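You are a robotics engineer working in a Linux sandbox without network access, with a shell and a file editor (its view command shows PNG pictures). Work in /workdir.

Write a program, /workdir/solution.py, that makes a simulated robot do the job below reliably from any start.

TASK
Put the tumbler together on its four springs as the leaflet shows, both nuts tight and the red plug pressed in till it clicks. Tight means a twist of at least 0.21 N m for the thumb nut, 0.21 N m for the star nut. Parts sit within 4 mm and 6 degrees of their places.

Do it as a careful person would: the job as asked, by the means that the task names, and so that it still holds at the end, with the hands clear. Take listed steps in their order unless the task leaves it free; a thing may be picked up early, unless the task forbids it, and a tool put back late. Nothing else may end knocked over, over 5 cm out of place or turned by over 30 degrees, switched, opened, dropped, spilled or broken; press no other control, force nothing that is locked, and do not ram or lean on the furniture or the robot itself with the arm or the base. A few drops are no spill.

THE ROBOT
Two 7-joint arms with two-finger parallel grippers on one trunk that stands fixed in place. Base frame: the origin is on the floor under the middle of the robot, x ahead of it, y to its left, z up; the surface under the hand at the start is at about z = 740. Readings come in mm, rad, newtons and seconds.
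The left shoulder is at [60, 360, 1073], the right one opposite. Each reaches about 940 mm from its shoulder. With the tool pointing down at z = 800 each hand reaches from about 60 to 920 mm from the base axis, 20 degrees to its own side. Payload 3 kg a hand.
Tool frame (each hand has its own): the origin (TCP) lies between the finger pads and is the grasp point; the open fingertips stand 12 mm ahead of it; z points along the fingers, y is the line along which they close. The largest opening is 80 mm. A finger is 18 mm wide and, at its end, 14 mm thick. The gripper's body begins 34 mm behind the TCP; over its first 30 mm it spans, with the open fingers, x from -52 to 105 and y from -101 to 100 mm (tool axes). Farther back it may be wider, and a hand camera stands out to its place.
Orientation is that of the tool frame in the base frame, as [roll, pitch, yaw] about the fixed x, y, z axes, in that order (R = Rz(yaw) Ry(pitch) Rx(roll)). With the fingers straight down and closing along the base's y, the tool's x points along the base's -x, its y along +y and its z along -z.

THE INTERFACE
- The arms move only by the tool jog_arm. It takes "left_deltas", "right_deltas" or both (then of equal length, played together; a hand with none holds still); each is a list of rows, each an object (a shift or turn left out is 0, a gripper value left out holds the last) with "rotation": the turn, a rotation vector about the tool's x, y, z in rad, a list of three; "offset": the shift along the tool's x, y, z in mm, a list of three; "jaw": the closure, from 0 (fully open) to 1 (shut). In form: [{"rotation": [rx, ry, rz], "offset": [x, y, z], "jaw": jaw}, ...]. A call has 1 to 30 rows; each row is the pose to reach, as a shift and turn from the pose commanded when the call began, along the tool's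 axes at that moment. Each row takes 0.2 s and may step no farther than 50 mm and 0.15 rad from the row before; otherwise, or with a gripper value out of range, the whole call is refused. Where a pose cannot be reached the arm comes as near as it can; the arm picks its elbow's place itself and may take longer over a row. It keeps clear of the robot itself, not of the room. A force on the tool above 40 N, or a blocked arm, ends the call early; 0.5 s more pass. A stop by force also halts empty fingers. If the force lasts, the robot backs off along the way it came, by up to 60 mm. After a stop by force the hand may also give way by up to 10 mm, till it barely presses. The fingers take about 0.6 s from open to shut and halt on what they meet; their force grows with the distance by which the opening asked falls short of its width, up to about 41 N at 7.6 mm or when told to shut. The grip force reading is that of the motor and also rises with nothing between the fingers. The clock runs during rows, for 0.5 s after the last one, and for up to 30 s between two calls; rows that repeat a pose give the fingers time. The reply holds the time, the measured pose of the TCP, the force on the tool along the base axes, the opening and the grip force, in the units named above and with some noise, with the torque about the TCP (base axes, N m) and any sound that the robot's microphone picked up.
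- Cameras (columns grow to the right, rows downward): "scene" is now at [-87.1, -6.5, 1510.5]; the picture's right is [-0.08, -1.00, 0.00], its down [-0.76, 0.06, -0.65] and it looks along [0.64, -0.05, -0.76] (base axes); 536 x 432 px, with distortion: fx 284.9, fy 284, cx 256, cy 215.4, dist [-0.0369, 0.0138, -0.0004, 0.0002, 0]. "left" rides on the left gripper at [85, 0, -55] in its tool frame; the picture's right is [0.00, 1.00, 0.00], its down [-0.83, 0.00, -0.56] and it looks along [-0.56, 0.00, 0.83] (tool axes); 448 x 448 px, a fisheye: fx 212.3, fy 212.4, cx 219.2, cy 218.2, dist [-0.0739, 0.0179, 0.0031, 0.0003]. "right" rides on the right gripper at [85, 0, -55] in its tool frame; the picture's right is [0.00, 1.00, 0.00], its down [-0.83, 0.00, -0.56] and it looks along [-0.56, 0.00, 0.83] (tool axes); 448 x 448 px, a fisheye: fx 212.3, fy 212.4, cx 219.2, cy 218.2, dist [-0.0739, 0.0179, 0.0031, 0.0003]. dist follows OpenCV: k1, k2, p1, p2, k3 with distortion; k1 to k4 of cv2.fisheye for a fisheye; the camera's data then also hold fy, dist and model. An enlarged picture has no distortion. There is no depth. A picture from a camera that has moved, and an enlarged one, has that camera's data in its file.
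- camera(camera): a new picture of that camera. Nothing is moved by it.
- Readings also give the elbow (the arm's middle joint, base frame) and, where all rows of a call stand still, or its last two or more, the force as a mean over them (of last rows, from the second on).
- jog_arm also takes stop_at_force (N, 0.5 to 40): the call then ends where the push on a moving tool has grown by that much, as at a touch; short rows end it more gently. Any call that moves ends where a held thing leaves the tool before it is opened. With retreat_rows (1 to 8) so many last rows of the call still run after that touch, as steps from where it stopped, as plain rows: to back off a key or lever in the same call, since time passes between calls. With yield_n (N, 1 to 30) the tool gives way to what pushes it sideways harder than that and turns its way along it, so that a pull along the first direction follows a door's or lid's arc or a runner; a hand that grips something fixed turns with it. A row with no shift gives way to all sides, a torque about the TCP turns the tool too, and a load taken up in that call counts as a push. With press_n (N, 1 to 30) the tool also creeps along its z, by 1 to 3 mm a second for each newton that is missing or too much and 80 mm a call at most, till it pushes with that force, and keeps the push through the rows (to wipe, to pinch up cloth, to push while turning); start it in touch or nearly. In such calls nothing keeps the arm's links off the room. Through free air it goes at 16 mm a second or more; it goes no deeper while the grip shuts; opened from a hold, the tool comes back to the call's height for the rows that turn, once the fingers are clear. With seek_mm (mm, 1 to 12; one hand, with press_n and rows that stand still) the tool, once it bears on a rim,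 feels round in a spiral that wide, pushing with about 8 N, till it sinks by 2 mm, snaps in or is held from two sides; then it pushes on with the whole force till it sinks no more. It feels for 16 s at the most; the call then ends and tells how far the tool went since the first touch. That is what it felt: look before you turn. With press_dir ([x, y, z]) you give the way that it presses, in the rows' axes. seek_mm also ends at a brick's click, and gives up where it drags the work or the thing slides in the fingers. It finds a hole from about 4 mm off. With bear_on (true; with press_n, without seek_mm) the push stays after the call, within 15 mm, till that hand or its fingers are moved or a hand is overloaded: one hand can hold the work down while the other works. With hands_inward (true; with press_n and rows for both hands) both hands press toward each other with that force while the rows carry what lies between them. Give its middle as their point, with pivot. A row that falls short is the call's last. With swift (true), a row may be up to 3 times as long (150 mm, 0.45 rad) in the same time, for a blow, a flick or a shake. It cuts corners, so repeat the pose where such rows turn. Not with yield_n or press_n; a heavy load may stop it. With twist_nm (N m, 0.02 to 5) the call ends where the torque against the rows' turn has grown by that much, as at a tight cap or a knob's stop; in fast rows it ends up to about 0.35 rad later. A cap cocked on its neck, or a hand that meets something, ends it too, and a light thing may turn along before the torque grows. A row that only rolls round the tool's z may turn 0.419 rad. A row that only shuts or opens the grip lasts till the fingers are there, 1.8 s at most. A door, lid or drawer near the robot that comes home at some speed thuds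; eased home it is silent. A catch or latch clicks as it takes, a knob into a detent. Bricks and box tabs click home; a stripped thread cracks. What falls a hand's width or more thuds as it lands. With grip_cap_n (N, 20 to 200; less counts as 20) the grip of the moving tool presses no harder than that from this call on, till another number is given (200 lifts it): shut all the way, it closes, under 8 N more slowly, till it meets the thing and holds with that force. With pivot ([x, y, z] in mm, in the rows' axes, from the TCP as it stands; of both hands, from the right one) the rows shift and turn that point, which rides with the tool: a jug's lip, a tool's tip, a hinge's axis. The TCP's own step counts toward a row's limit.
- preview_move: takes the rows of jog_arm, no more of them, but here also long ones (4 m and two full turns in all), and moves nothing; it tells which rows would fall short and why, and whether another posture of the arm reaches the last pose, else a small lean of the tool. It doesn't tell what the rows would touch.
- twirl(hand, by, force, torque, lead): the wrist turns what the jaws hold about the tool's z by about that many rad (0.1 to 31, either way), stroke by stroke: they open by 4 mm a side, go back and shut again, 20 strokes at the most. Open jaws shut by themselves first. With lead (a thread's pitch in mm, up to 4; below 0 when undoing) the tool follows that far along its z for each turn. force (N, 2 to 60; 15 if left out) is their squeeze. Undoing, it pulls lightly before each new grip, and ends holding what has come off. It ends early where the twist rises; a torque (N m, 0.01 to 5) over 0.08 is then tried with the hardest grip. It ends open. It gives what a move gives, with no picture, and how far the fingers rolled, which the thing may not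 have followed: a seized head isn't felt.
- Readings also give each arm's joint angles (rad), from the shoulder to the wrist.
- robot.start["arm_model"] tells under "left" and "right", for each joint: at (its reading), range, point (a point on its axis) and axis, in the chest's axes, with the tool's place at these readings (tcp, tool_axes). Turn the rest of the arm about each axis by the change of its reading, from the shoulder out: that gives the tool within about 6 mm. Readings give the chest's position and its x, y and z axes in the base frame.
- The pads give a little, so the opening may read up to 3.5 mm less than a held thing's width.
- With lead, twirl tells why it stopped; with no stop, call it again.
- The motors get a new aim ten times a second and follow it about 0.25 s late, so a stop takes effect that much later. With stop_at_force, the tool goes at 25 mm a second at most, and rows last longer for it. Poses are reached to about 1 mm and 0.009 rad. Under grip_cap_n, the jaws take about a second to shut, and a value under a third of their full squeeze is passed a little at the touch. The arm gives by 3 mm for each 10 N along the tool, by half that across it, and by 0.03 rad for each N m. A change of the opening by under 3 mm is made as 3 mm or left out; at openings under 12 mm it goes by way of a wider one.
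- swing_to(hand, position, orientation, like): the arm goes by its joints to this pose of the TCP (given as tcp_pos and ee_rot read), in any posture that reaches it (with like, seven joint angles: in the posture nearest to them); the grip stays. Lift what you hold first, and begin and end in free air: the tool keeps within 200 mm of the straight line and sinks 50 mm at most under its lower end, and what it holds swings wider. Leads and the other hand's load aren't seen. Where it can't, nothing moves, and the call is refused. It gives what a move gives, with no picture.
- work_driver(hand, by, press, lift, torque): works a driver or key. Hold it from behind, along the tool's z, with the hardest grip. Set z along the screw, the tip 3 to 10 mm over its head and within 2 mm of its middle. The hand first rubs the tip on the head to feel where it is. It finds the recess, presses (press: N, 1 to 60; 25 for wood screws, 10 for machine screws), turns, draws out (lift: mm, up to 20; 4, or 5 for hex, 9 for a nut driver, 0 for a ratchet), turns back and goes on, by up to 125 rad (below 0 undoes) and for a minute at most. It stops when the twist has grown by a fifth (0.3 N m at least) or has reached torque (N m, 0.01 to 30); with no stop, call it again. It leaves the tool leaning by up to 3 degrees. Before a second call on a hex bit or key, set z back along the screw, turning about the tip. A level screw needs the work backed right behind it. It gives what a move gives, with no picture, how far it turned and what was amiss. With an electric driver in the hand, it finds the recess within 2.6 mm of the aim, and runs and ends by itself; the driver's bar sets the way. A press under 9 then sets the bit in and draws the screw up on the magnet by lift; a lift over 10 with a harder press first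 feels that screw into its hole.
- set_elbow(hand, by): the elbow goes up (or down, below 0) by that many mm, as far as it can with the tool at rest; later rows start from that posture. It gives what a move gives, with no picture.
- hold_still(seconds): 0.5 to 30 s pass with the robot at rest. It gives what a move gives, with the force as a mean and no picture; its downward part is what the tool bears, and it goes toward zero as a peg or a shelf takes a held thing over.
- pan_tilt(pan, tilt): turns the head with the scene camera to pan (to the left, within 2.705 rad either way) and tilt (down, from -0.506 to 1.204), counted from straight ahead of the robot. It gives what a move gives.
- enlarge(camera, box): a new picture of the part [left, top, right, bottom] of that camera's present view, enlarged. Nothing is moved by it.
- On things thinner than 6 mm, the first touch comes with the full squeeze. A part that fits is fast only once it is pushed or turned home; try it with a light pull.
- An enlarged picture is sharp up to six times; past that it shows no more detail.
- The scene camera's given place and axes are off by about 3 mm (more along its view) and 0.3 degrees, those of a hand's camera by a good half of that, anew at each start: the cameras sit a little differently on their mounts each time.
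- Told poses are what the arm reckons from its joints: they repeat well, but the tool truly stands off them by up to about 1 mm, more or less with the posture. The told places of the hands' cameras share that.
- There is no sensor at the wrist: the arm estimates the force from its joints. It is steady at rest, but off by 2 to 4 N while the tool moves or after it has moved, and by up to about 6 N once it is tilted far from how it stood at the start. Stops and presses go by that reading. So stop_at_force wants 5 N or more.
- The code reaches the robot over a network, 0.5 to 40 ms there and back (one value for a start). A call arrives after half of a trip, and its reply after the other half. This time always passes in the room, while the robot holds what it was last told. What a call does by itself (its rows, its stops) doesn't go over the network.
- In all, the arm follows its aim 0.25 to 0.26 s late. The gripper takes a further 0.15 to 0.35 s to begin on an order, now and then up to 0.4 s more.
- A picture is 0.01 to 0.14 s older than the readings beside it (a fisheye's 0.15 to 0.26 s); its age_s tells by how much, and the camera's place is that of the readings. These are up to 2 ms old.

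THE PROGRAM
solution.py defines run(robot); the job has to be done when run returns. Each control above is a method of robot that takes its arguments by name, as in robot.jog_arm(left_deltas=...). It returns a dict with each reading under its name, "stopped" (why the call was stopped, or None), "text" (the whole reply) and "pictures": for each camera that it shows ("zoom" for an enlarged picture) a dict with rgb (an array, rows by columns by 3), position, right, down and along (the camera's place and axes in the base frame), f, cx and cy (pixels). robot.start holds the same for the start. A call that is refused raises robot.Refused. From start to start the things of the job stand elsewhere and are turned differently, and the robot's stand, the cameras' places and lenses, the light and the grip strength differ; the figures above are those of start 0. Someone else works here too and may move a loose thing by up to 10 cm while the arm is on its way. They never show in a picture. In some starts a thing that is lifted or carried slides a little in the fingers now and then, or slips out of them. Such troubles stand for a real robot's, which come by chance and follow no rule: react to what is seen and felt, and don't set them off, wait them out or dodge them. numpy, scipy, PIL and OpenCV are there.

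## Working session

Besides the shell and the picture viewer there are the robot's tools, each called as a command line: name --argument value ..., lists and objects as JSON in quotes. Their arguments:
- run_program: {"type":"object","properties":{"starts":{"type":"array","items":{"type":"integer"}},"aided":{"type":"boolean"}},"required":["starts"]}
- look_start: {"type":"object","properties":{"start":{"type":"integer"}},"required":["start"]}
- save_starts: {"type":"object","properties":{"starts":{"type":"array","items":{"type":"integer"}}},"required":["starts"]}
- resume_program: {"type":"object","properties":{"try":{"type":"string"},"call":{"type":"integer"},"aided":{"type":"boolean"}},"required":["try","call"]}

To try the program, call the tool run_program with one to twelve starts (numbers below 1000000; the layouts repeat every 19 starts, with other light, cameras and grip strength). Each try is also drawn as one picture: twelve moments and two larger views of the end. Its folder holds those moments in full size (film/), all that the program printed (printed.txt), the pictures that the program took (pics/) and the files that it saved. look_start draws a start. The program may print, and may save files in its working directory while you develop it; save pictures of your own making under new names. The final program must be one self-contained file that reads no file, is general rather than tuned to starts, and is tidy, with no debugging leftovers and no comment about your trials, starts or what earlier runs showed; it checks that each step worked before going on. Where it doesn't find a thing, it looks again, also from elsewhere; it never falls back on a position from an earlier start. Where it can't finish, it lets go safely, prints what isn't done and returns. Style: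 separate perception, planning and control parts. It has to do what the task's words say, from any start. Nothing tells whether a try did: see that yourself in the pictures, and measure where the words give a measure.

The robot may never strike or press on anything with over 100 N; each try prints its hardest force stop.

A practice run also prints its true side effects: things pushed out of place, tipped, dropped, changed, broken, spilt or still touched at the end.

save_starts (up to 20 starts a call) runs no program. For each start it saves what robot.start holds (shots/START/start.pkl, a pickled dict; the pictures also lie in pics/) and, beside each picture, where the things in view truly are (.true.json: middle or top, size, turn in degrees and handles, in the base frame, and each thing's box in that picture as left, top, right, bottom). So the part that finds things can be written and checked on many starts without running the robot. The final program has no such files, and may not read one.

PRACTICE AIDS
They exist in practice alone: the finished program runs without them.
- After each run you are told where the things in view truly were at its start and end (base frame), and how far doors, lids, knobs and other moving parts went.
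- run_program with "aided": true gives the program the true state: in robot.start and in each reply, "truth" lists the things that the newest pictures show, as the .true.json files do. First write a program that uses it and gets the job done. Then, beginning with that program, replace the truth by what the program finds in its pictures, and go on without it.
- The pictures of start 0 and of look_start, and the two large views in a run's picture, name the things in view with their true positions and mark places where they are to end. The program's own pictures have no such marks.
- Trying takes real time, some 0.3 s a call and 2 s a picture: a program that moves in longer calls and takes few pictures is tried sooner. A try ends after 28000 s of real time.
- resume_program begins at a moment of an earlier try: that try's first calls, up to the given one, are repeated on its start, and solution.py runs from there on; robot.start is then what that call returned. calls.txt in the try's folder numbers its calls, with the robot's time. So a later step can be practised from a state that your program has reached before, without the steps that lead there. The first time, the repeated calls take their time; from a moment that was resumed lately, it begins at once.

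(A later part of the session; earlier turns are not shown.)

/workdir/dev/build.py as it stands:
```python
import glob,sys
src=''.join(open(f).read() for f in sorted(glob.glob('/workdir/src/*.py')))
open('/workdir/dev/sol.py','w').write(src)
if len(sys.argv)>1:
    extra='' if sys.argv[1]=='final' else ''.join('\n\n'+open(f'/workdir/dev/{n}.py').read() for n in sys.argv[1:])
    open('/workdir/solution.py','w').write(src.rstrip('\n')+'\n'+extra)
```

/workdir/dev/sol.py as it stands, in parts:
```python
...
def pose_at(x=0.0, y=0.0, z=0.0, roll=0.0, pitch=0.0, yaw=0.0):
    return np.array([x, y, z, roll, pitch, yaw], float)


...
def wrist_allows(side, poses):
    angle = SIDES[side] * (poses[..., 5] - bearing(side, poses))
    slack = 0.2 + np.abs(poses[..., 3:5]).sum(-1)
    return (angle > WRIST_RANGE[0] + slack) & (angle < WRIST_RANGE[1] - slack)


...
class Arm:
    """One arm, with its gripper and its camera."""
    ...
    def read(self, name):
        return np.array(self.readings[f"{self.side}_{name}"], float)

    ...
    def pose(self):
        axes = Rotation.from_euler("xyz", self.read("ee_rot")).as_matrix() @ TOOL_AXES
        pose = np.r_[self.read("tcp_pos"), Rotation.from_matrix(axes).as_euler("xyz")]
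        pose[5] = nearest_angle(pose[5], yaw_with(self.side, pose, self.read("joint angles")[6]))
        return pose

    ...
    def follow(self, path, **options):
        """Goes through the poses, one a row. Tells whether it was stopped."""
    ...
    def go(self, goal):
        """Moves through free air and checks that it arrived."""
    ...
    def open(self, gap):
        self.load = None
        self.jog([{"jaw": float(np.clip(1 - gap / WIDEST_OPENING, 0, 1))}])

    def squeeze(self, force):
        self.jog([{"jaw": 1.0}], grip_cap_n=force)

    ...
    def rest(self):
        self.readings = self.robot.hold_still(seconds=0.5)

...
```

resume_program --try "024_start42" --call 221 --aided true

```text
start 42: the program crashed; ended at 337 s after 8 calls; force stops 0; side effects: none; picture: runs/025_start42/film.png
truly, at the start (base frame, mm): tumbler base middle [612.0, -7.0, 776.0], turned 87.0 degrees; coil spring middle [434.0, -60.0, 755.0], turned 134.0 degrees; coil spring middle [535.0, -120.0, 755.0], turned 90.0 degrees; coil spring middle [662.0, -119.0, 755.0], turned -47.0 degrees; coil spring middle [762.0, -32.0, 755.0], turned -88.0 degrees; shaker plate middle [715.0, 153.0, 796.0], turned -87.0 degrees; tumbler bowl middle [491.0, 180.0, 770.0], turned -16.0 degrees; clamp washer middle [716.0, -170.0, 744.0], turned -143.0 degrees; tumbler lid middle [581.0, -249.0, 751.0], turned -175.0 degrees; rubber washer middle [801.0, -339.0, 744.0], turned -13.0 degrees; thumb nut middle [698.0, -292.0, 747.0], turned -81.0 degrees; star nut middle [847.0, -279.0, 749.0], turned 154.0 degrees; filler plug middle [381.0, -30.0, 749.0], turned 80.0 degrees; copper fan pendant middle [613.0, 325.0, 770.0], turned -90.0 degrees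; black fan pendant middle [649.0, 325.0, 770.0], turned -90.0 degrees; gold fan pendant middle [577.0, 325.0, 770.0], turned -90.0 degrees
truly, at the end (base frame, mm): tumbler base middle [612.0, -7.0, 776.0], turned 87.0 degrees; coil spring middle [584.0, 23.0, 815.0], turned 131.0 degrees; coil spring middle [580.0, -36.0, 815.0], turned 85.0 degrees; coil spring middle [639.0, -39.0, 815.0], turned -57.0 degrees; coil spring middle [762.0, -32.0, 755.0], turned -88.0 degrees; shaker plate middle [715.0, 153.0, 796.0], turned -87.0 degrees; tumbler bowl middle [491.0, 180.0, 770.0], turned -16.0 degrees; clamp washer middle [716.0, -170.0, 744.0], turned -143.0 degrees; tumbler lid middle [581.0, -249.0, 751.0], turned -175.0 degrees; rubber washer middle [801.0, -339.0, 744.0], turned -13.0 degrees; thumb nut middle [698.0, -292.0, 747.0], turned -81.0 degrees; star nut middle [847.0, -279.0, 749.0], turned 154.0 degrees; filler plug middle [381.0, -30.0, 749.0], turned 80.0 degrees; leaflet middle [894.0, -25.0, 873.0], turned -90.0 degrees; eye nut middle [750.0, 295.0, 764.0], turned -90.0 degrees; gold fan pendant middle [685.0, 325.0, 770.0], turned -90.0 degrees
now t=324.4 [638.3  -39.   928.8   -0.     0.     2.56] [ 2.69 -1.03 -1.87  1.68 -1.03  1.25 -1.5 ] [ 349.1 -412.  1216.1]  []
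elbow t=325.5 [638.4  -38.6  929.2   -0.     0.     2.56] [ 2.84 -0.77 -2.16  1.71 -0.72  1.06 -1.63] [ 322.2 -369.  1268. ]  []
0.8232016563415527
elbow t=326.3 [638.5  -38.8  929.2   -0.     0.     2.56] [ 2.84 -0.77 -2.16  1.71 -0.73  1.06 -1.63] [ 322.2 -369.  1268. ]  []
(680, 10, 930, 0) t=331.2 [679.9    7.3  929.7    0.     0.     0.03] [ 2.85 -1.41 -1.6   1.36 -1.4   1.57  1.04] [ 383.1 -369.  1122. ]  []
(680, 10, 930, -2) t=333.8 [679.6    6.4  929.9    0.01   0.    -1.01] [ 2.85 -1.32 -1.69  1.38 -1.31  1.49  2.08] [ 379.1 -368.8 1141. ]  []
Traceback (most recent call last):
  File "solution.py", line 1339, in run
    arm.move(pose_at(*g[:3], yaw=g[3])); st(str(g))
    ~~~~~~~~^^^^^^^^^^^^^^^^^^^^^^^^^^^
  File "solution.py", line 822, in move
    if self.follow(path, **options):
       ~~~~~~~~~~~^^^^^^^^^^^^^^^^^
  File "solution.py", line 803, in follow
    self.jog([{"offset": ((pose - self.aim)[:3] @ axes).tolist(),
    ~~~~~~~~^^^^^^^^^^^^^^^^^^^^^^^^^^^^^^^^^^^^^^^^^^^^^^^^^^^^^
  File "solution.py", line 798, in jog
    self.readings = self.robot.jog_arm(**{f"{self.side}_deltas": rows}, **options)
                    ~~~~~~~~~~~~~~~~~~^^^^^^^^^^^^^^^^^^^^^^^^^^^^^^^^^^^^^^^^^^^^
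Refused: row 1 steps farther than a row can; nothing moved
```

```bash
cd /workdir; grep -v '  \. ' runs/024_start44/log.txt | sed -n '/FIT PLATE/,$p' | cut -c1-215 | sed 's/  */ /g; s/<fit_next//; s/<retry//' | grep -v '>>'
```

```text
#279 FIT PLATE inspect<fetch [702.8 262.06 740.4 0. 0. 0. ] d [-0.48 0. 0. 0. 0. 0. ] s=0.68 err [-0.2 0.06 0.4 ] yaw 0/-99 tilt 0
#279 FIT PLATE inspect<fetch [702.8 262.06 740.4 0. 0. 0. ] d [0. 0. 0. 0. 0. 0.] s=0.68 err [-0.2 0.06 0.4 ] yaw 0/-99 tilt 0
#279 TINT plate 0.24
#284 FIT PLATE pick<fetch [702.97 262.06 740.4 0. 0. 0. ] d [0.17 0. 0. 0. 0. 0. ] s=0.81 err [-0.03 0.06 0.4 ] yaw 0/-99 tilt 0
#284 FIT PLATE pick<fetch [703.01 262.08 740.4 0. 0. 0. ] d [0.04 0.02 0. 0. 0. 0. ] s=0.79 err [0.01 0.08 0.4 ] yaw 0/-99 tilt 0
#291 FIT PLATE sight_load<pick<fetch [ -0.41 -0.16 -101.4 0. 0. 1.22] d [ 0.04 0. -0.5 0. 0. 0. ] s=0.67 err [-0.01 0.08 -0.1 ] yaw -0/-99 tilt 0 inhand [ -0.22 -0.09 -45.3 ]
#299 FIT PLATE_UNDERSIDE find_plate_pegs<fit_plate [539.56 60.51 979.6 0. 0. -0.35] d [-0.04 0.26 0. 0. 0. 0. ] s=0.67 
#299 FIT PLATE_UNDERSIDE find_plate_pegs<fit_plate [539.56 60.51 979.6 0. 0. -0.49] d [ 0. 0. 0. 0. 0. -0.14] s=0.34 
#302 FIT PLATE_UNDERSIDE find_plate_pegs<fit_plate [539.36 60.47 979.35 0.01 0. -0.01] d [0.15 0.67 0.25 0. 0. 0. ] s=0.65 
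#302 FIT PLATE_UNDERSIDE find_plate_pegs<fit_plate [539.36 60.47 979.35 0.01 0. -0.15] d [ 0. 0. 0. 0. 0. -0.14] s=0.34 
#305 FIT PLATE_UNDERSIDE find_plate_pegs<fit_plate [539.14 60.34 979.38 0. 0. 0.35] d [0.12 0.76 0.27 0. 0. 0. ] s=0.66 
#305 FIT PLATE_UNDERSIDE find_plate_pegs<fit_plate [539.14 60.34 979.38 0. 0. 0.2 ] d [ 0. 0. 0. 0. 0. -0.14] s=0.34 
#313 FIT BASE fit_plate [576.53 54.71 740.4 0. 0. -1.54] d [0.27 1.17 0. 0. 0. 0. ] s=0.41 err [ 0.53 1.71 -5.6 ] yaw -88/-88 tilt 0
#315 FIT PLATE sight_load<check_load<insert [ -0.37 -0.16 -101.46 0. 0. 1.22] d [ 0.04 0. -0.06 0. -0. 0. ] s=0.62 err [ 0.49 -0.68 0.14] yaw -20/-119 tilt 0 inhand [ -0.96 -0.63 -45.6 ]
#326 FIT PLATE confirm [575.98 52.93 820.9 0. 0. -1.54] d [-0.27 -0.61 0. 0. 0. 0. ] s=0.75 err [-0.02 -0.07 -0.1 ] yaw -88/-89 tilt 0
#326 FIT PLATE confirm [576.07 53.04 820.9 0. 0. -1.54] d [0.08 0.11 0. 0. 0. 0. ] s=0.74 err [ 0.07 0.04 -0.1 ] yaw -88/-89 tilt 0
#326 STATE base:[576.0, 53.0, 776.0]/-88/0 spring:[607.0, 24.0, 815.0]/140/0 spring:[605.0, 84.0, 815.0]/93/0 spring:[546.0, 83.0, 815.0]/98/0 spring:[548.0, 23.0, 815.0]/-135/0 plate:[576.0, 53.0, 877.0]/-89/0
#330 FIT BOWL inspect<fetch [464. 279.24 740.4 0. 0. 0. ] d [ 0.61 -0.44 0. 0. 0. 0. ] s=0.63 err [-0. 0.24 0.4 ] yaw 0/119 tilt 0
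#330 FIT BOWL inspect<fetch [463.91 279.33 740.4 0. 0. 0. ] d [-0.08 0.08 0. 0. 0. 0. ] s=0.68 err [-0.09 0.33 0.4 ] yaw 0/119 tilt 0
#330 TINT bowl 0.62
#335 FIT BOWL pick<fetch [463.79 279.14 740.4 0. 0. 0. ] d [-0.12 -0.19 0. 0. 0. 0. ] s=0.72 err [-0.21 0.14 0.4 ] yaw 0/119 tilt 0
#335 FIT BOWL pick<fetch [463.79 279.18 740.4 0. 0. 0. ] d [0. 0.04 0. 0. 0. 0. ] s=0.73 err [-0.21 0.18 0.4 ] yaw 0/119 tilt 0
#344 FIT BOWL sight_load<pick<fetch [ 2.56 66.44 -64.14 0. -0. 1.39] d [ 2.21 0. -0.47 0. 0. 0. ] s=0.56 err [ 0.3 -0.95 -0.07] yaw -0/118 tilt 0 inhand [ 1.57 66.29 -34.06]
#350 FIT ROD_EDGES aim_at<over_rod<fit_on_rod [576.13 53.29 820.9 0. 0. -1.54] d [-0.12 -0.25 0. 0. 0. 0. ] s=0.54 
#352 FIT BOWL sight_load<check_load<insert [ 2.64 66.44 -64.76 0. 0. 1.39] d [ 0.08 0. -0.62 0. 0. 0. ] s=0.52 err [ 1. -0.34 -0.07] yaw -0/118 tilt 1 inhand [ 2.15 65.61 -34.7 ]
#366 FIT BOWL confirm [575.59 51.85 835.4 0. 0. -1.54] d [-0.54 -1.44 0. 0. 0. 0. ] s=0.72 err [-0.41 -0.15 0.4 ] yaw -88/119 tilt 0
#366 FIT BOWL confirm [575.64 51.85 835.4 0. 0. -1.54] d [0.04 0. 0. 0. 0. 0. ] s=0.67 err [-0.36 -0.15 0.4 ] yaw -88/119 tilt 0
#366 STATE base:[576.0, 53.0, 776.0]/-88/0 spring:[607.0, 24.0, 815.0]/140/0 spring:[605.0, 84.0, 815.0]/93/0 spring:[546.0, 83.0, 815.0]/98/0 spring:[548.0, 23.0, 815.0]/-135/0 plate:[576.0, 52.0, 877.0]/-89/0 bowl
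#370 FIT CLAMP_WASHER inspect<fetch [379.01 93.81 740.4 0. 0. 0. ] d [1.28 0.61 0. 0. 0. 0. ] s=0.79 err [ 0.01 -0.19 0.9 ] yaw 0/-80 tilt 0
#370 TINT clamp washer 0.36
#375 FIT CLAMP_WASHER pick<fetch [378.89 93.29 740.4 0. 0. 0. ] d [-0.12 -0.53 0. 0. 0. 0. ] s=0.82 err [-0.11 -0.71 0.9 ] yaw 0/-80 tilt 0
#382 FIT CLAMP_WASHER sight_load<pick<fetch [ 1.71 -0.01 -15.24 0. 0.02 2.09] d [ 1.72 0. -0.44 0. 0.02 0. ] s=0.68 err [-0.57 -1.79 0.46] yaw -0/-80 tilt 0 inhand [ -0.16 -0.33 -11.2 ]
#387 FIT ROD_EDGES aim_at<over_rod<fit_on_rod [576.26 52.34 820.9 0. 0. -1.54] d [ 0. -1.2 0. 0. 0. 0. ] s=0.83 
#389 FIT CLAMP_WASHER sight_load<check_load<insert [ 1.37 -0.01 -15.07 0. 0.01 2.09] d [-0.33 0. 0.17 0. -0. 0. ] s=0.65 err [-0.92 -1.2 0.12] yaw -0/-80 tilt 0 inhand [ -0.15 0.25 -10.7 ]
#402 FIT CLAMP_WASHER confirm [575.8 52.55 870.4 0. 0. -1.54] d [-0.46 0.21 0. 0. 0. 0. ] s=0.73 err [-0.2 0.55 0.9 ] yaw -88/-78 tilt 0
#402 STATE base:[576.0, 53.0, 776.0]/-88/0 spring:[607.0, 24.0, 815.0]/140/0 spring:[605.0, 84.0, 815.0]/93/0 spring:[546.0, 83.0, 815.0]/98/0 spring:[548.0, 23.0, 815.0]/-135/0 plate:[576.0, 52.0, 877.0]/-89/0 bowl
#408 FIT THUMB_NUT inspect<fetch [758.77 -75.68 740.4 0. 0. 0. ] d [0.48 0.36 0. 0. 0. 0. ] s=0.72 err [-0.23 0.32 0.4 ] yaw 0/103 tilt 0
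#408 TINT thumb nut 0.10
#414 FIT THUMB_NUT pick<fetch [758.88 -75.56 740.4 0. 0. 0. ] d [0.1 0.12 0. 0. 0. 0. ] s=0.61 err [-0.12 0.44 0.4 ] yaw 0/103 tilt 0
#425 FIT THUMB_NUT sight_load<pick<fetch [ 2.81 -0.06 -21.84 -0.01 -0. -0.44] d [ 3.33 0. -1.75 0. -0.01 0. ] s=0.80 err [ 2.4 1.48 -1.33] yaw -0/102 tilt 0 inhand [ 0.01 -0.32 -13.5 ]
#430 FIT ROD_EDGES aim_at<over_rod<fit_nut [575.95 52.72 820.9 0. 0. -1.54] d [-0.31 -0.83 0. 0. 0. 0. ] s=0.75 
#432 FIT THUMB_NUT sight_load<check_load<insert [ 2.84 -0.06 -21.95 -0.01 -0. -0.44] d [ 0.03 0. -0.11 0. 0. 0. ] s=0.73 err [ 2.58 1.36 -1.95] yaw 5/107 tilt 0 inhand [ -0.06 0.12 -13. ]
#468 FIT THUMB_NUT confirm [576.49 53.2 879.4 0. 0. -1.54] d [0.54 0.48 0. 0. 0. 0. ] s=0.63 err [-0.51 0.2 0.4 ] yaw -88/85 tilt 0
#468 STATE base:[576.0, 53.0, 776.0]/-88/0 spring:[606.0, 24.0, 815.0]/142/0 spring:[606.0, 83.0, 815.0]/90/0 spring:[546.0, 83.0, 815.0]/97/0 spring:[547.0, 23.0, 815.0]/-135/0 plate:[577.0, 53.0, 877.0]/-91/0 bowl
#472 FIT LID inspect<fetch [ 571.62 -121.87 740.4 0. 0. -1.47] d [0.12 0.84 0. 0. 0. 0. ] s=0.71 err [-0.38 0.13 1.15] yaw -84/-84 tilt 0
#472 FIT LID inspect<fetch [ 571.54 -121.87 740.4 0. 0. -1.47] d [-0.08 0. 0. 0. 0. 0. ] s=0.77 err [-0.46 0.13 1.15] yaw -84/-84 tilt 0
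#472 TINT lid 0.27
#478 FIT LID pick<fetch [ 571.33 -122.04 740.4 0. 0. -1.47] d [-0.21 -0.17 0. 0. 0. 0. ] s=0.83 err [-0.67 -0.04 1.15] yaw -84/-84 tilt 0
#478 FIT LID pick<fetch [ 571.33 -121.99 740.4 0. 0. -1.47] d [ 0. 0.04 0. 0. 0. -0. ] s=0.79 err [-0.67 0.01 1.15] yaw -84/-84 tilt 0
#487 FIT LID sight_load<pick<fetch [ -0.18 -0.01 -23.02 0. -0. -2.07] d [-0.21 0. -0.42 0. -0. 0. ] s=0.64 err [-0.55 -0.09 -0.27] yaw -84/-84 tilt 0 inhand [ 0.33 -0.23 -11. ]
#492 FIT ROD_EDGES aim_at<over_rod<fit_on_rod [575.97 53.27 820.9 0. 0. -1.54] d [-0.29 -0.27 0. 0. 0. 0. ] s=0.78 
#494 FIT LID sight_load<check_load<insert [ -0.31 -0.01 -23.06 0. 0. -2.07] d [-0.13 0. -0.04 0. 0. 0. ] s=0.48 err [-0.16 -0.07 0.89] yaw -89/-89 tilt 0 inhand [ -0.14 -0.03 -12.2 ]
#505 FIT LID confirm [575.55 53.27 890.2 0. 0. -1.54] d [-0.42 0. 0. 0. 0. 0. ] s=0.77 err [-0.45 0.27 0.95] yaw -88/-88 tilt 0
#505 FIT LID confirm [575.49 53.23 890.2 0. 0. -1.54] d [-0.07 -0.04 0. 0. 0. 0.01] s=0.67 err [-0.51 0.23 0.95] yaw -88/-88 tilt 0
#505 STATE base:[576.0, 53.0, 776.0]/-88/0 spring:[606.0, 24.0, 815.0]/142/0 spring:[606.0, 83.0, 815.0]/90/0 spring:[546.0, 83.0, 815.0]/97/0 spring:[547.0, 23.0, 815.0]/-135/0 plate:[576.0, 53.0, 877.0]/-91/0 bowl
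#509 FIT RUBBER_WASHER inspect<fetch [ 717.47 -186.32 740.4 0. 0. 0. ] d [-1.07 -0.4 0. 0. 0. 0. ] s=0.69 err [-0.53 0.68 0.4 ] yaw 0/156 tilt 0
#509 TINT rubber washer 0.34
#514 FIT RUBBER_WASHER pick<fetch [ 717.64 -186.48 740.4 0. 0. 0. ] d [ 0.17 -0.17 0. 0. 0. 0. ] s=0.72 err [-0.36 0.52 0.4 ] yaw 0/156 tilt 0
#521 FIT RUBBER_WASHER sight_load<pick<fetch [ 4.12 -0.02 -15.06 -0. -0.01 -1.57] d [ 4.13 0. -1.86 0. -0. 0. ] s=0.51 err [ 0. 2.82 -2.46] yaw -0/158 tilt 0 inhand [ 1.3 -0.01 -8.6 ]
#526 FIT ROD_EDGES aim_at<over_rod<fit_on_rod [576.08 53.25 820.9 0. 0. -1.54] d [-0.18 -0.29 0. 0. 0. 0. ] s=0.48 
#528 FIT RUBBER_WASHER sight_load<check_load<insert [ 4.98 -0.02 -15.68 -0. 0. -1.57] d [ 0.86 0. -0.63 0. 0.01 0. ] s=0.45 err [-0.4 3.58 -2.48] yaw 0/158 tilt 0 inhand [ 1.4 -0.42 -9.2 ]
#538 FIT RUBBER_WASHER confirm [575.84 54.55 912.9 0. 0. -1.54] d [-0.23 1.3 0. 0. 0. 0. ] s=0.62 err [-0.16 0.55 -0.1 ] yaw -88/159 tilt 0
#538 STATE base:[576.0, 53.0, 776.0]/-88/0 spring:[606.0, 24.0, 815.0]/142/0 spring:[606.0, 83.0, 815.0]/90/0 spring:[546.0, 83.0, 815.0]/97/0 spring:[547.0, 23.0, 815.0]/-135/0 plate:[577.0, 53.0, 877.0]/-91/0 bowl
#542 FIT STAR_NUT inspect<fetch [ 796.33 -242.65 740.4 0. 0. 0.16] d [ 0.02 -0.76 0. 0. 0. -0.08] s=0.64 err [-0.67 0.35 0.9 ] yaw 9/9 tilt 0
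#542 TINT star nut 0.33
#549 FIT STAR_NUT pick<fetch [ 796.54 -241.62 740.4 0. 0. 0.15] d [ 0.21 1.03 0. 0. 0. -0. ] s=0.52 err [-0.46 1.38 0.9 ] yaw 9/9 tilt 0
#560 FIT STAR_NUT sight_load<pick<fetch [ -3.91 -0.05 -20.38 0. 0. 1.72] d [-4.22 0. 0.22 0. -0. 0. ] s=0.44 err [-0.53 4.57 0.11] yaw 9/9 tilt 0 inhand [ 0.68 0.47 -11. ]
#565 FIT ROD_EDGES aim_at<over_rod<fit_nut [576.3 53.62 820.9 0. 0. -1.54] d [0.04 0.08 0. 0. 0. 0. ] s=0.70 
#567 FIT STAR_NUT sight_load<check_load<insert [ -6.04 -0.05 -19.13 0. -0.01 1.72] d [-2.13 0. 1.25 0. -0.01 0. ] s=0.38 err [-2.25 6.5 2.16] yaw 29/29 tilt 0 inhand [ 0.87 -0.19 -11.8 ]
#630 FIT STAR_NUT confirm [574.51 52.74 921.4 0. 0. -1.22] d [-1.8 -0.88 0. 0. 0. 0.32] s=0.51 err [-1.49 -0.26 0.9 ] yaw -70/-10 tilt 0
#630 STATE base:[576.0, 53.0, 776.0]/-89/0 spring:[606.0, 24.0, 815.0]/138/0 spring:[606.0, 83.0, 815.0]/90/0 spring:[547.0, 83.0, 815.0]/96/0 spring:[547.0, 23.0, 815.0]/-135/0 plate:[576.0, 53.0, 877.0]/-91/0 bowl
#636 FIT PLUG inspect<fetch [450.17 93.19 740.4 0. 0. 0. ] d [ 0.12 -0.52 0. 0. 0. 0. ] s=0.65 err [0.17 0.19 0.4 ] yaw 0/109 tilt 0
#636 TINT plug 0.68
#642 FIT PLUG pick<fetch [449.41 93.48 740.4 0. 0. 0. ] d [-0.76 0.29 0. 0. 0. 0. ] s=0.54 err [-0.59 0.48 0.4 ] yaw 0/109 tilt 0
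#653 FIT PLUG sight_load<pick<fetch [ 0.72 -0.11 -20.78 -0.01 -0.04 0.35] d [ 0.67 0. -1.38 0. -0.04 0. ] s=0.53 err [ 0.37 -0.22 -0.98] yaw -0/109 tilt 0 inhand [ -0.06 -0.09 -10.8 ]
#659 FIT FILLER_EDGES aim_at<fit_plug [577.12 13.82 890.2 0. 0. -1.54] d [-0.21 0.27 0. 0. 0. 0. ] s=0.86 
#661 FIT PLUG sight_load<check_load<insert [ 4.39 -0.11 -22.69 -0.01 -0.07 0.35] d [ 3.67 0. -1.92 0. -0.03 0. ] s=0.51 err [ 3.52 -1.66 -3.23] yaw -0/109 tilt 0 inhand [ -0.13 0.1 -10.5 ]
#687 FIT PLUG confirm [577.24 14.44 893.4 0. 0. -1.54] d [0.12 0.62 0. 0. 0. 0. ] s=0.53 err [0.24 0.44 0.4 ] yaw -88/42 tilt 0
#687 STATE base:[576.0, 53.0, 776.0]/-89/0 spring:[606.0, 24.0, 815.0]/138/0 spring:[606.0, 83.0, 815.0]/90/0 spring:[547.0, 83.0, 815.0]/96/0 spring:[547.0, 23.0, 815.0]/-135/0 plate:[576.0, 53.0, 877.0]/-90/0 bowl
```

View /workdir/runs/024_start44/fits1.jpg

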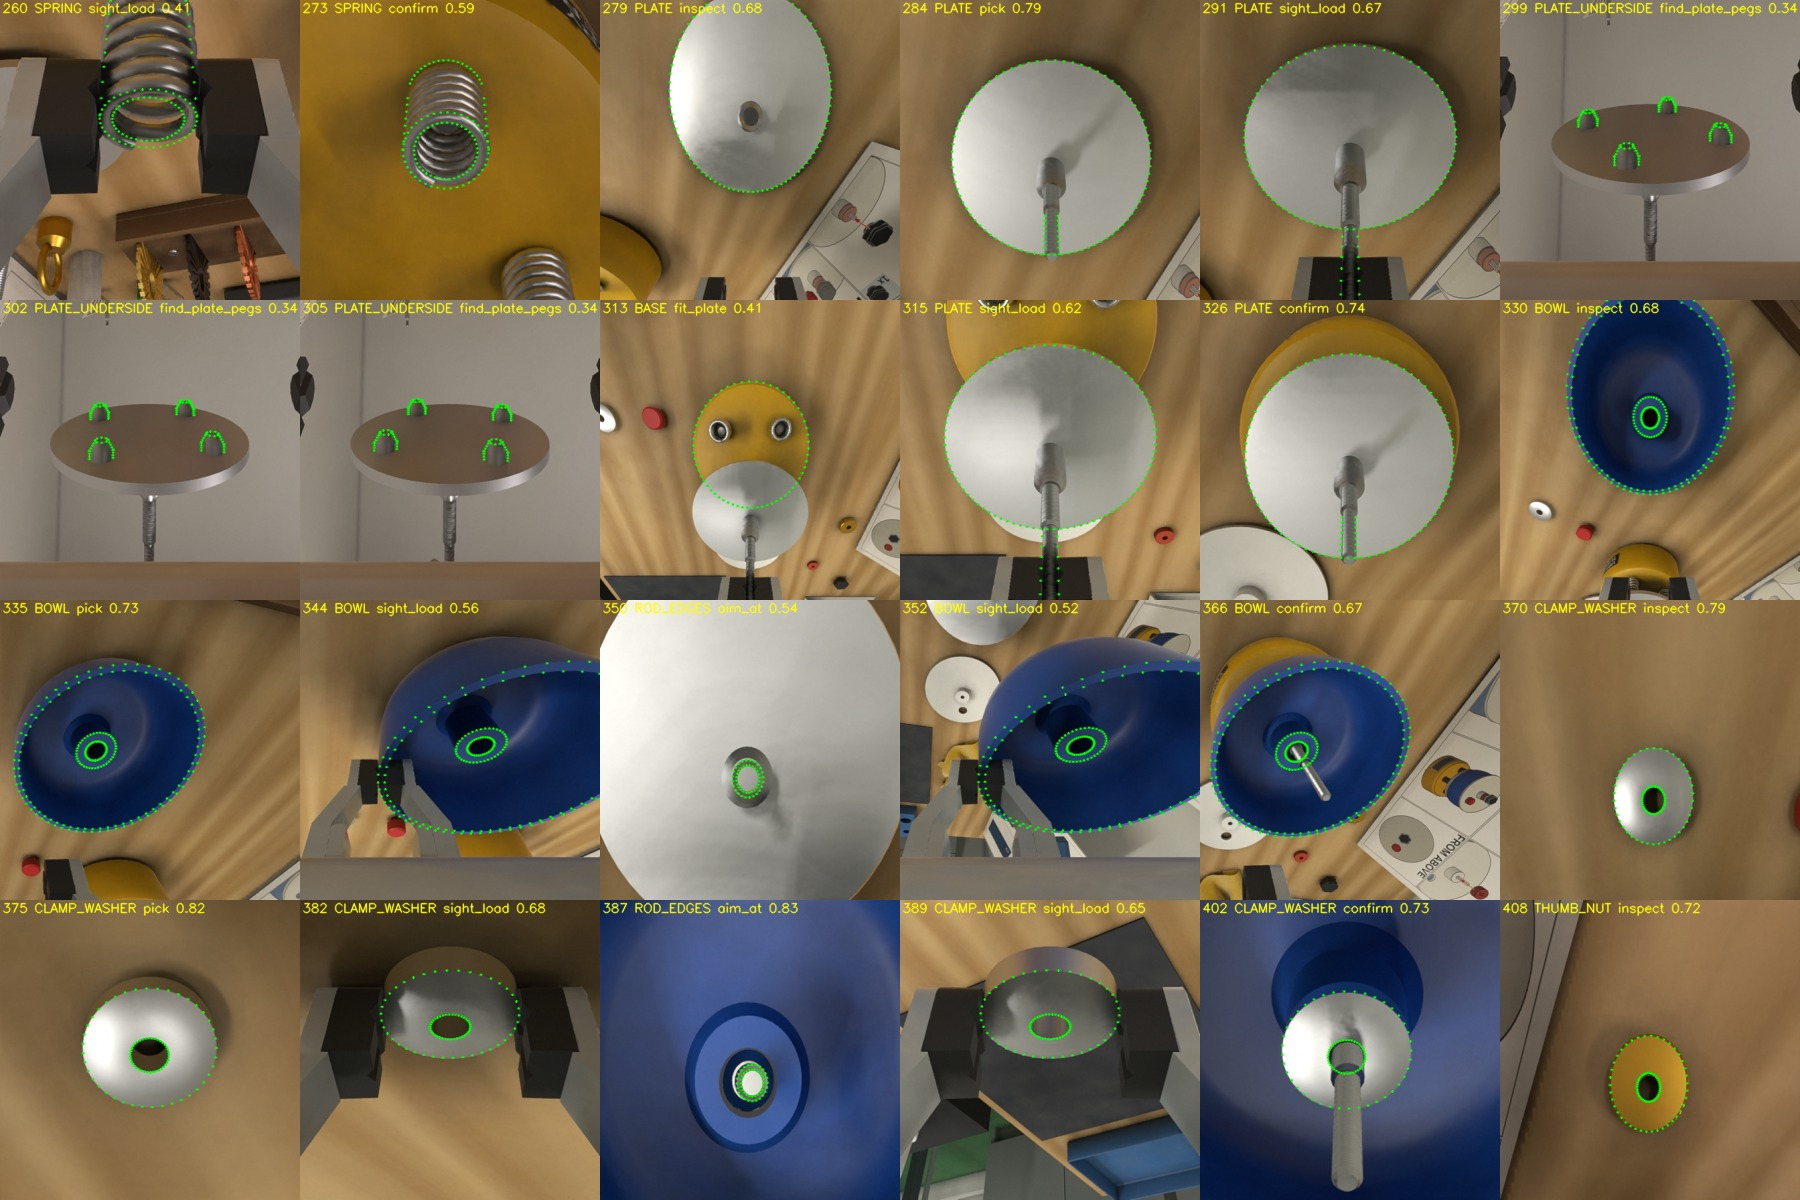

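```bash
cd /workdir; cat > dev/sh.py <<'EOF'
import sys,re,glob
d=sorted(glob.glob(f'/workdir/runs/{sys.argv[1]}'))[-1]; a,b=int(sys.argv[2]),int(sys.argv[3])
for l in open(d+'/log.txt'):
    m=re.match(r'#(\d+) ',l)
    if m and a<=int(m[1])<=b: print(re.sub(r' +',' ',l.rstrip()).replace('<fit_next','').replace('<retry','')[:int(sys.argv[4]) if len(sys.argv)>4 else 260])
EOF
python dev/sh.py 024_start44 433 468 | cut -c1-240; for s in 41 43 44 45 46; do echo "== $s"; python - <<EOF
import re
L=open('/workdir/runs/024_start$s/log.txt').read().split('\n')
o=''
for l in L:
    if '>> tighten' in l: o+='\n T:'
    elif ' . nudge<tighten' in l or 'nudge<' in l: o+=' '+re.search(r'Tz (\S+)',l)[1]+'/'+re.search(r'F \[.*, (\S+)\]',l)[1]
    elif 'squeeze<tighten' in l: o+=' ||'
    elif ' . twirl' in l or 'twirl<' in l: o+='\n tw '+l[l.find('gap'):][:150]
print(o)
EOF
done
```

```text
#433 . send<insert<fit_nut r t=621 [573.1, 55.2, 996.2] [ 3.14 0.01 -2.67] q7 0.389 F [1.9, 1.7, -0.8] Tz 0.1 gap 28.3
#434 . send<insert<fit_nut r t=622 [572.7, 55.4, 985.2] [ 3.14 0.01 -2.66] q7 0.394 F [1.2, 1.0, 0.4] Tz 0.0 gap 28.3
#435 . settle<insert<fit_nut r t=622 [570.5, 53.1, 969.0] [ 3.14 0.01 -2.67] q7 0.401 F [3.3, 0.7, 0.1] Tz -0.05 gap 28.3
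#436 . settle<insert<fit_nut r t=623 [573.1, 55.1, 958.8] [ 3.14 0.01 -2.67] q7 0.407 F [1.8, 0.8, 1.3] Tz -0.12 gap 28.3
#437 . settle<insert<fit_nut r t=624 [572.4, 51.3, 969.1] [ 3.14 0.01 -2.66] q7 0.396 F [1.4, 1.8, -0.9] Tz -0.1 gap 28.3
#438 . settle<insert<fit_nut r t=625 [575.0, 53.4, 959.0] [ 3.14 0.01 -2.67] q7 0.403 F [-0.3, 0.7, 0.0] Tz 0.06 gap 28.3
#439 . settle<insert<fit_nut r t=626 [573.9, 51.5, 968.4] [ 3.14 0.01 -2.66] q7 0.394 F [0.5, 2.2, -1.2] Tz 0.1 gap 28.3
#440 . settle<insert<fit_nut r t=627 [575.7, 53.6, 959.4] [ 3.14 0.01 -2.67] q7 0.414 F [1.2, 1.7, 0.4] Tz 0.03 gap 28.3
#441 . lower<insert<fit_nut r t=632 [576.1, 53.4, 906.9] [ 3.14 0.01 -2.67] q7 0.442 F [1.0, 1.3, 1.2] Tz 0.06 gap 28.3 stopped in row 24 (right hand): TOUCH
#442 . lower<insert<fit_nut r t=634 [577.2, 53.2, 906.8] [ 3.14 0.01 -2.67] q7 0.438 F [1.8, 1.1, 1.5] Tz 0.11 gap 28.0 stopped in row 4 (right hand): TOUCH
#443 . open<fit_nut r t=635 [575.9, 53.1, 906.7] [ 3.14 0.01 -2.67] q7 0.44 F [1.4, 1.3, 1.9] Tz 0.12 gap 40.0
#444 . fit_nut r t=635 [576.1, 53.4, 900.7] [ 3.14 0.01 -2.66] q7 0.443 F [1.4, 1.0, 2.5] Tz 0.09 gap 40.0
#445 . twirl<fit_nut r t=701 [576.1, 52.5, 900.2] [-3.13 -0. 1.51] q7 2.072 F [0.7, 1.1, -0.4] Tz -0.08 gap 43.4 fingers rolled: 17.802 | strokes: 7
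#446 . twirl<fit_nut r t=764 [576.5, 54.2, 899.0] [-3.14 -0. 1.68] q7 2.046 F [0.1, 1.0, 1.8] Tz -0.02 gap 42.3 fingers rolled: 15.533 | strokes: 6
#447 . twirl<fit_nut r t=800 [576.3, 53.7, 898.8] [ 3.14 0.01 -2.09] q7 -0.271 F [1.8, 1.7, 0.2] Tz -0.07 gap 42.8 fingers rolled: 4.451 | strokes: 4 | stopped: the twist at the wrist rose to the torque asked for
#447 >> tighten right thumb nut real 1128
#448 . open<tighten<fit_nut r t=800 [576.3, 53.7, 898.8] [ 3.14 0.01 -2.09] q7 -0.271 F [2.0, 1.8, 0.3] Tz -0.06 gap 42.8
#449 . tighten<fit_nut r t=801 [576.2, 52.4, 900.7] [ 3.14 0.01 -2.09] q7 -0.272 F [1.5, 2.4, -0.1] Tz -0.08 gap 42.8
#450 . nudge<tighten<fit_nut r t=802 [576.3, 52.6, 900.7] [-3.14 -0. -2.1 ] q7 -0.251 F [1.5, 2.1, -0.8] Tz -0.04 gap 42.8
#451 . nudge<tighten<fit_nut r t=803 [576.3, 52.6, 900.8] [-3.14 -0. -2.12] q7 -0.234 F [1.0, 1.7, -0.6] Tz -0.05 gap 42.8
#452 . nudge<tighten<fit_nut r t=804 [576.3, 52.6, 900.8] [-3.14 -0. -2.15] q7 -0.213 F [0.8, 1.7, -0.3] Tz -0.09 gap 42.8
#453 . nudge<tighten<fit_nut r t=804 [576.4, 52.6, 900.9] [-3.14 -0. -2.16] q7 -0.197 F [1.1, 1.7, 0.4] Tz 0.0 gap 42.8
#454 . nudge<tighten<fit_nut r t=805 [576.5, 52.5, 900.9] [-3.14 -0. -2.19] q7 -0.175 F [0.1, 2.5, 0.1] Tz -0.06 gap 42.8
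#455 . nudge<tighten<fit_nut r t=806 [576.5, 52.5, 900.9] [-3.14 -0. -2.21] q7 -0.157 F [0.0, 2.8, 0.8] Tz -0.04 gap 42.8
#456 . nudge<tighten<fit_nut r t=807 [576.5, 52.6, 901.0] [-3.14 -0. -2.22] q7 -0.141 F [0.0, 3.1, 1.4] Tz -0.03 gap 42.8
#457 . nudge<tighten<fit_nut r t=808 [576.5, 52.6, 901.0] [-3.14 -0. -2.25] q7 -0.119 F [0.3, 2.7, 2.8] Tz -0.05 gap 42.8
#458 . squeeze<tighten<fit_nut r t=810 [576.2, 52.8, 901.0] [-3.14 -0. -2.25] q7 -0.119 F [-0.7, 2.5, 2.4] Tz -0.02 gap 28.6
#459 . nudge<tighten<fit_nut r t=811 [576.4, 52.8, 901.2] [ 3.14 0. -2.26] q7 -0.11 F [0.3, 3.1, 1.9] Tz 0.12 gap 28.6
#460 . nudge<tighten<fit_nut r t=812 [576.2, 52.8, 901.4] [ 3.14 -0. -2.28] q7 -0.093 F [-0.1, 2.1, 1.6] Tz 0.15 gap 28.6
#461 . nudge<tighten<fit_nut r t=812 [576.1, 52.8, 901.5] [-3.14 -0. -2.3 ] q7 -0.075 F [-0.2, 1.5, 1.9] Tz 0.21 gap 28.6
#462 . nudge<tighten<fit_nut r t=813 [576.1, 52.6, 901.7] [ 3.14 0. -2.32] q7 -0.056 F [-0.3, 2.1, 4.1] Tz 0.34 gap 28.6
#463 . nudge<tighten<fit_nut r t=814 [576.2, 52.7, 901.7] [-3.14 0. -2.33] q7 -0.04 F [-0.1, 1.9, 3.6] Tz 0.31 gap 28.6
#464 . tighten<fit_nut r t=815 [575.9, 52.7, 901.0] [-3.14 0. -2.31] q7 -0.063 F [-0.5, 1.5, 1.1] Tz -0.02 gap 28.6
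#465 . open<tighten<fit_nut r t=816 [575.9, 52.7, 900.9] [-3.14 0. -2.31] q7 -0.063 F [-0.2, 1.2, 0.1] Tz -0.03 gap 43.7
#466 . fit_nut r t=817 [575.8, 52.2, 1001.2] [ 3.14 -0. -2.31] q7 -0.093 F [1.3, 0.7, -0.6] Tz 0.04 gap 43.7
#468 FIT THUMB_NUT confirm [576.49 53.2 879.4 0. 0. -1.54] d [0.54 0.48 0. 0. 0. 0. ] s=0.63 err [-0.51 0.2 0.4 ] yaw -88/85 tilt 0
#468 STATE base:[576.0, 53.0, 776.0]/-88/0 spring:[606.0, 24.0, 815.0]/142/0 spring:[606.0, 83.0, 815.0]/90/0 spring:[546.0, 83.0, 815.0]/97/0 spring:[547.0, 23.0, 815.0]/-135/0 plate:[577.0, 53.0, 877.0]/-91/0 bowl:[576.0, 52.0, 865.0]/117
#468 >> fit_next real 1155
== 41

 tw gap 43.6 fingers rolled: 16.93 | strokes: 6
 tw gap 42.6 fingers rolled: 15.882 | strokes: 6
 tw gap 42.2 fingers rolled: 5.253 | strokes: 4 | stopped: the twist at the wrist rose to the torque asked for
 T: -0.02/0.8 -0.02/1.3 -0.03/0.9 -0.01/2.5 -0.02/1.8 -0.02/0.4 -0.03/0.5 -0.04/0.2 || 0.13/0.5 0.23/-0.2 0.34/-0.3 0.46/1.6 0.38/3.3 0.36/2.7
 tw gap 48.5 fingers rolled: 16.232 | strokes: 6
 tw gap 48.2 fingers rolled: 15.708 | strokes: 6
 tw gap 48.8 fingers rolled: 5.463 | strokes: 4 | stopped: the twist at the wrist rose to the torque asked for
 T: -0.09/-0.8 0.04/-1.0 0.07/-0.5 0.04/-1.2 0.0/-1.1 -0.01/-1.1 -0.01/-1.2 -0.05/-1.5 || 0.04/-1.8 -0.05/-1.5 -0.12/-1.8 0.03/-1.7 0.15/-1.8 0.2/-1.6 0.15/-1.7 0.14/-1.6 0.06/0.1 0.32/0.4 0.18/0.9 0.18/0.6 0.3/1.0 0.28/1.3 0.31/1.4 0.29/1.3 0.3/3.6
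== 43

 tw gap 45.6 fingers rolled: 18.85 | strokes: 7
 tw gap 42.3 fingers rolled: 15.708 | strokes: 6
 tw gap 42.3 fingers rolled: 3.578 | strokes: 4 | stopped: the twist at the wrist rose to the torque asked for
 T: -0.06/-1.5 -0.1/-1.4 -0.08/-1.4 -0.14/-1.4 -0.12/-1.3 -0.06/-1.2 -0.14/-1.3 -0.13/-1.3 || 0.0/-0.9 0.16/-0.6 0.27/-0.3 0.19/1.9 0.29/2.7
 tw gap 48.3 fingers rolled: 19.897 | strokes: 7
 tw gap 47.9 fingers rolled: 15.708 | strokes: 6
 tw gap 47.8 fingers rolled: 2.496 | strokes: 3 | stopped: the twist at the wrist rose to the torque asked for
 T: -0.06/-1.7 -0.04/-1.7 -0.01/-1.1 -0.12/0.0 0.04/-0.6 -0.02/-0.6 -0.05/-0.4 -0.02/-0.4 || 0.04/1.1 0.16/0.1 0.16/0.0 0.19/0.2 0.31/0.7 0.32/2.7 0.27/2.2
== 44

 tw gap 43.4 fingers rolled: 17.802 | strokes: 7
 tw gap 42.3 fingers rolled: 15.533 | strokes: 6
 tw gap 42.8 fingers rolled: 4.451 | strokes: 4 | stopped: the twist at the wrist rose to the torque asked for
 T: -0.04/-0.8 -0.05/-0.6 -0.09/-0.3 0.0/0.4 -0.06/0.1 -0.04/0.8 -0.03/1.4 -0.05/2.8 || 0.12/1.9 0.15/1.6 0.21/1.9 0.34/4.1 0.31/3.6
 tw gap 47.9 fingers rolled: 15.708 | strokes: 6
 tw gap 47.6 fingers rolled: 15.708 | strokes: 6
 tw gap 47.3 fingers rolled: 6.72 | strokes: 5 | stopped: the twist at the wrist rose to the torque asked for
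 T: -0.04/1.3 -0.05/1.0 -0.02/0.6 0.0/0.3 0.09/0.1 0.03/0.7 0.01/0.9 0.0/0.4 || 0.04/0.3 0.19/1.1 0.27/1.0 0.21/1.5 0.27/1.4 0.24/1.6 0.25/0.8 0.24/0.8 0.2/3.4 0.22/3.0 0.26/3.6 0.22/2.9 0.2/3.1 0.19/2.8 0.18/2.7 0.16/3.5 0.22/3.0 0.16/2.9 0.23/2.9 0.22/2.9 0.22/3.1 0.13/3.4 0.13/3.8 0.1/3.5 0.08/3.4 0.05/3.7 0.06/4.3 0.05/4.1 0.11/4.9 0.11/5.0 0.12/2.7 0.22/4.9 0.24/4.5 0.28/3.7 0.37/4.0 0.4/4.2
== 45

 tw gap 42.5 fingers rolled: 19.024 | strokes: 7
 tw gap 42.5 fingers rolled: 15.708 | strokes: 6
 tw gap 42.7 fingers rolled: 3.211 | strokes: 4 | stopped: the twist at the wrist rose to the torque asked for
 T: -0.17/0.2 -0.16/0.4 -0.22/0.4 -0.25/0.3 -0.26/0.5 -0.07/0.2 -0.05/0.1 0.06/0.2 || 0.35/0.5 0.35/0.9 0.41/1.0 0.5/3.3
 tw gap 47.3 fingers rolled: 17.977 | strokes: 7
 tw gap 47.3 fingers rolled: 15.708 | strokes: 6
 tw gap 47.5 fingers rolled: 4.485 | strokes: 4 | stopped: the twist at the wrist rose to the torque asked for
 T: -0.06/1.3 -0.01/1.5 -0.05/1.7 -0.09/1.4 -0.02/1.1 -0.01/0.8 -0.05/1.2 -0.11/1.7 || -0.13/2.4 -0.05/2.1 0.11/2.5 0.15/2.1 0.19/2.1 0.29/2.1 0.26/3.6 0.26/4.0 0.22/3.7 0.19/3.4 0.15/3.2 0.13/3.1 0.21/3.4 0.18/3.3 0.11/3.2 0.2/3.0 0.3/3.1 0.3/3.5 0.38/3.5 0.32/4.4 0.37/3.6
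== 46

 tw gap 45.2 fingers rolled: 16.755 | strokes: 6
 tw gap 45.2 fingers rolled: 15.708 | strokes: 6
 tw gap 42.4 fingers rolled: 5.69 | strokes: 4 | stopped: the twist at the wrist rose to the torque asked for
 T: 0.0/-0.4 0.07/-0.4 0.15/-0.5 0.12/-0.4 0.11/-0.3 -0.06/-0.1 0.1/0.4 0.04/0.1 || 0.21/0.3 0.17/0.1 0.2/0.3 -0.04/0.5 0.05/0.5 0.03/0.3 -0.04/0.1 -0.06/0.2 0.0/0.3 -0.06/-0.1 -0.1/-0.2 -0.19/-0.2 -0.15/0.1 -0.02/-0.1 0.02/-0.2 0.12/-0.1 0.08/-0.2 0.22/0.0 0.23/0.1 0.35/2.5 0.42/2.3 0.45/2.5 0.41/2.5 0.34/2.8 0.37/4.6
 tw gap 47.2 fingers rolled: 20.001 | strokes: 7
 tw gap 47.6 fingers rolled: 15.882 | strokes: 6
 tw gap 47.2 fingers rolled: 2.059 | strokes: 3 | stopped: the twist at the wrist rose to the torque asked for
 T: -0.23/0.5 -0.34/1.0 -0.36/0.5 -0.33/-0.1 -0.35/0.1 -0.3/-0.5 -0.2/0.7 -0.18/1.2 || -0.11/1.2 -0.07/1.0 0.04/0.5 0.11/1.7 0.09/0.6 0.12/1.1 0.2/2.7
```

```bash
cd /workdir; python dev/sh.py 024_start44 574 583 200; python dev/sh.py 024_start44 588 628 | grep -o 'gap.*' | tr '\n' ' '; cat > dev/p1.py <<'EOF'
np.set_printoptions(precision=2, suppress=True, linewidth=220)
def run(robot):
    robot.start['pictures'] = robot.camera(camera='right')['pictures']
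    arm = Arm(robot, 'right')
    def st(tag):
        T = {t['name']: t for c in ('right', 'left') for t in robot.camera(camera=c)['truth'] if 'centre' in t}
        print(tag, f"yaw {np.degrees(arm.pose[5]):.1f} z {arm.pose[2]:.1f} gap {arm.gap} Fz {arm.read('force')[2]} Tz {arm.read('torque')[2]}", *[f"{n[:7]} {T[n]['yaw']:.0f}/{T[n]['centre'][2]:.0f}/{T[n]['tilt']}" for n in ('star nut', 'tumbler lid', 'shaker plate', 'tumbler base') if n in T], arm.readings.get('heard') or '')
    arm.rest(); st('now')
    seat = np.array([576.3, 53.62, 921.4])
    for rep in range(2):
        arm.open(45)
        arm.go(pose_at(*seat[:2], seat[2] + 22, yaw=arm.aim[5] if wrist_allows(arm.side, arm.aim - pose_at(yaw=1.2)) else arm.aim[5] + 1.3))
        for k in range(8): arm.follow([arm.aim - pose_at(yaw=0.02)] * 2)
        st('idle')
        arm.squeeze(200); st('shut')
        for k in range(12):
            for j in range(3): arm.follow([arm.aim - pose_at(yaw=0.02)] * 2)
            st(k)
        arm.open(45); st('open')
EOF
python dev/build.py p1; grep -n twirl runs/024_start44/calls.txt
```

```text
#574 . open<fit_nut r t=957 [576.0, 53.9, 948.1] [3.14 0. 1.97] q7 1.819 F [0.4, 1.2, 1.4] Tz 0.03 gap 40.9
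#575 . fit_nut r t=958 [576.0, 54.1, 943.1] [3.14 0. 1.97] q7 1.819 F [0.2, 1.4, 2.0] Tz 0.12 gap 40.9
#576 . twirl<fit_nut r t=1022 [576.0, 53.2, 941.2] [-3.13 0.01 1.96] q7 1.843 F [1.5, 0.5, 1.7] Tz -0.09 gap 47.9 fingers rolled: 15.708 | strokes: 6
#577 . twirl<fit_nut r t=1085 [576.1, 54.1, 938.8] [3.13 0. 1.96] q7 1.843 F [1.0, -0.5, 1.5] Tz -0.05 gap 47.6 fingers rolled: 15.708 | strokes: 6
#578 . twirl<fit_nut r t=1132 [576.2, 53.0, 938.1] [-3.14 0. -1.85] q7 -0.489 F [-0.1, 1.8, 1.6] Tz -0.16 gap 47.3 fingers rolled: 6.72 | strokes: 5 | stopped: the twist at the wrist rose to the torqu
#578 >> tighten right star nut real 1671
#579 . open<tighten<fit_nut r t=1134 [576.2, 53.0, 938.1] [-3.14 0. -1.85] q7 -0.489 F [-0.1, 1.6, 1.6] Tz -0.16 gap 44.2
#580 . tighten<fit_nut r t=1134 [576.2, 53.0, 943.3] [-3.14 0. -1.85] q7 -0.49 F [-0.3, 2.3, 0.9] Tz -0.1 gap 44.2
#581 . nudge<tighten<fit_nut r t=1135 [576.2, 53.6, 943.4] [-3.14 0. -1.87] q7 -0.473 F [0.0, 2.1, 1.3] Tz -0.04 gap 44.2
#582 . nudge<tighten<fit_nut r t=1136 [576.1, 53.6, 943.5] [-3.14 0. -1.88] q7 -0.457 F [-0.3, 1.8, 1.0] Tz -0.05 gap 44.2
#583 . nudge<tighten<fit_nut r t=1137 [576.1, 53.6, 943.4] [-3.14 0. -1.91] q7 -0.435 F [-0.2, 2.1, 0.6] Tz -0.02 gap 44.2
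gap 44.2 gap 30.5 gap 30.5 gap 30.5 gap 30.5 gap 30.5 gap 30.5 gap 30.5 gap 30.5 gap 30.5 gap 30.5 gap 30.8 gap 30.8 gap 30.8 gap 30.8 gap 30.8 gap 30.8 gap 30.8 gap 30.8 gap 30.8 gap 30.8 gap 30.8 gap 30.8 gap 30.8 gap 30.8 gap 30.8 gap 30.8 gap 30.8 gap 30.8 gap 30.8 gap 30.8 gap 30.8 gap 30.8 gap 30.8 gap 30.8 gap 30.8 gap 30.8 gap 30.8 gap 30.8 gap 44.8 gap 44.8 445:445 701.0 s twirl
446:446 763.5 s twirl
447:447 799.5 s twirl
576:576 1021.8 s twirl
577:577 1085.0 s twirl
578:578 1132.4 s twirl
```

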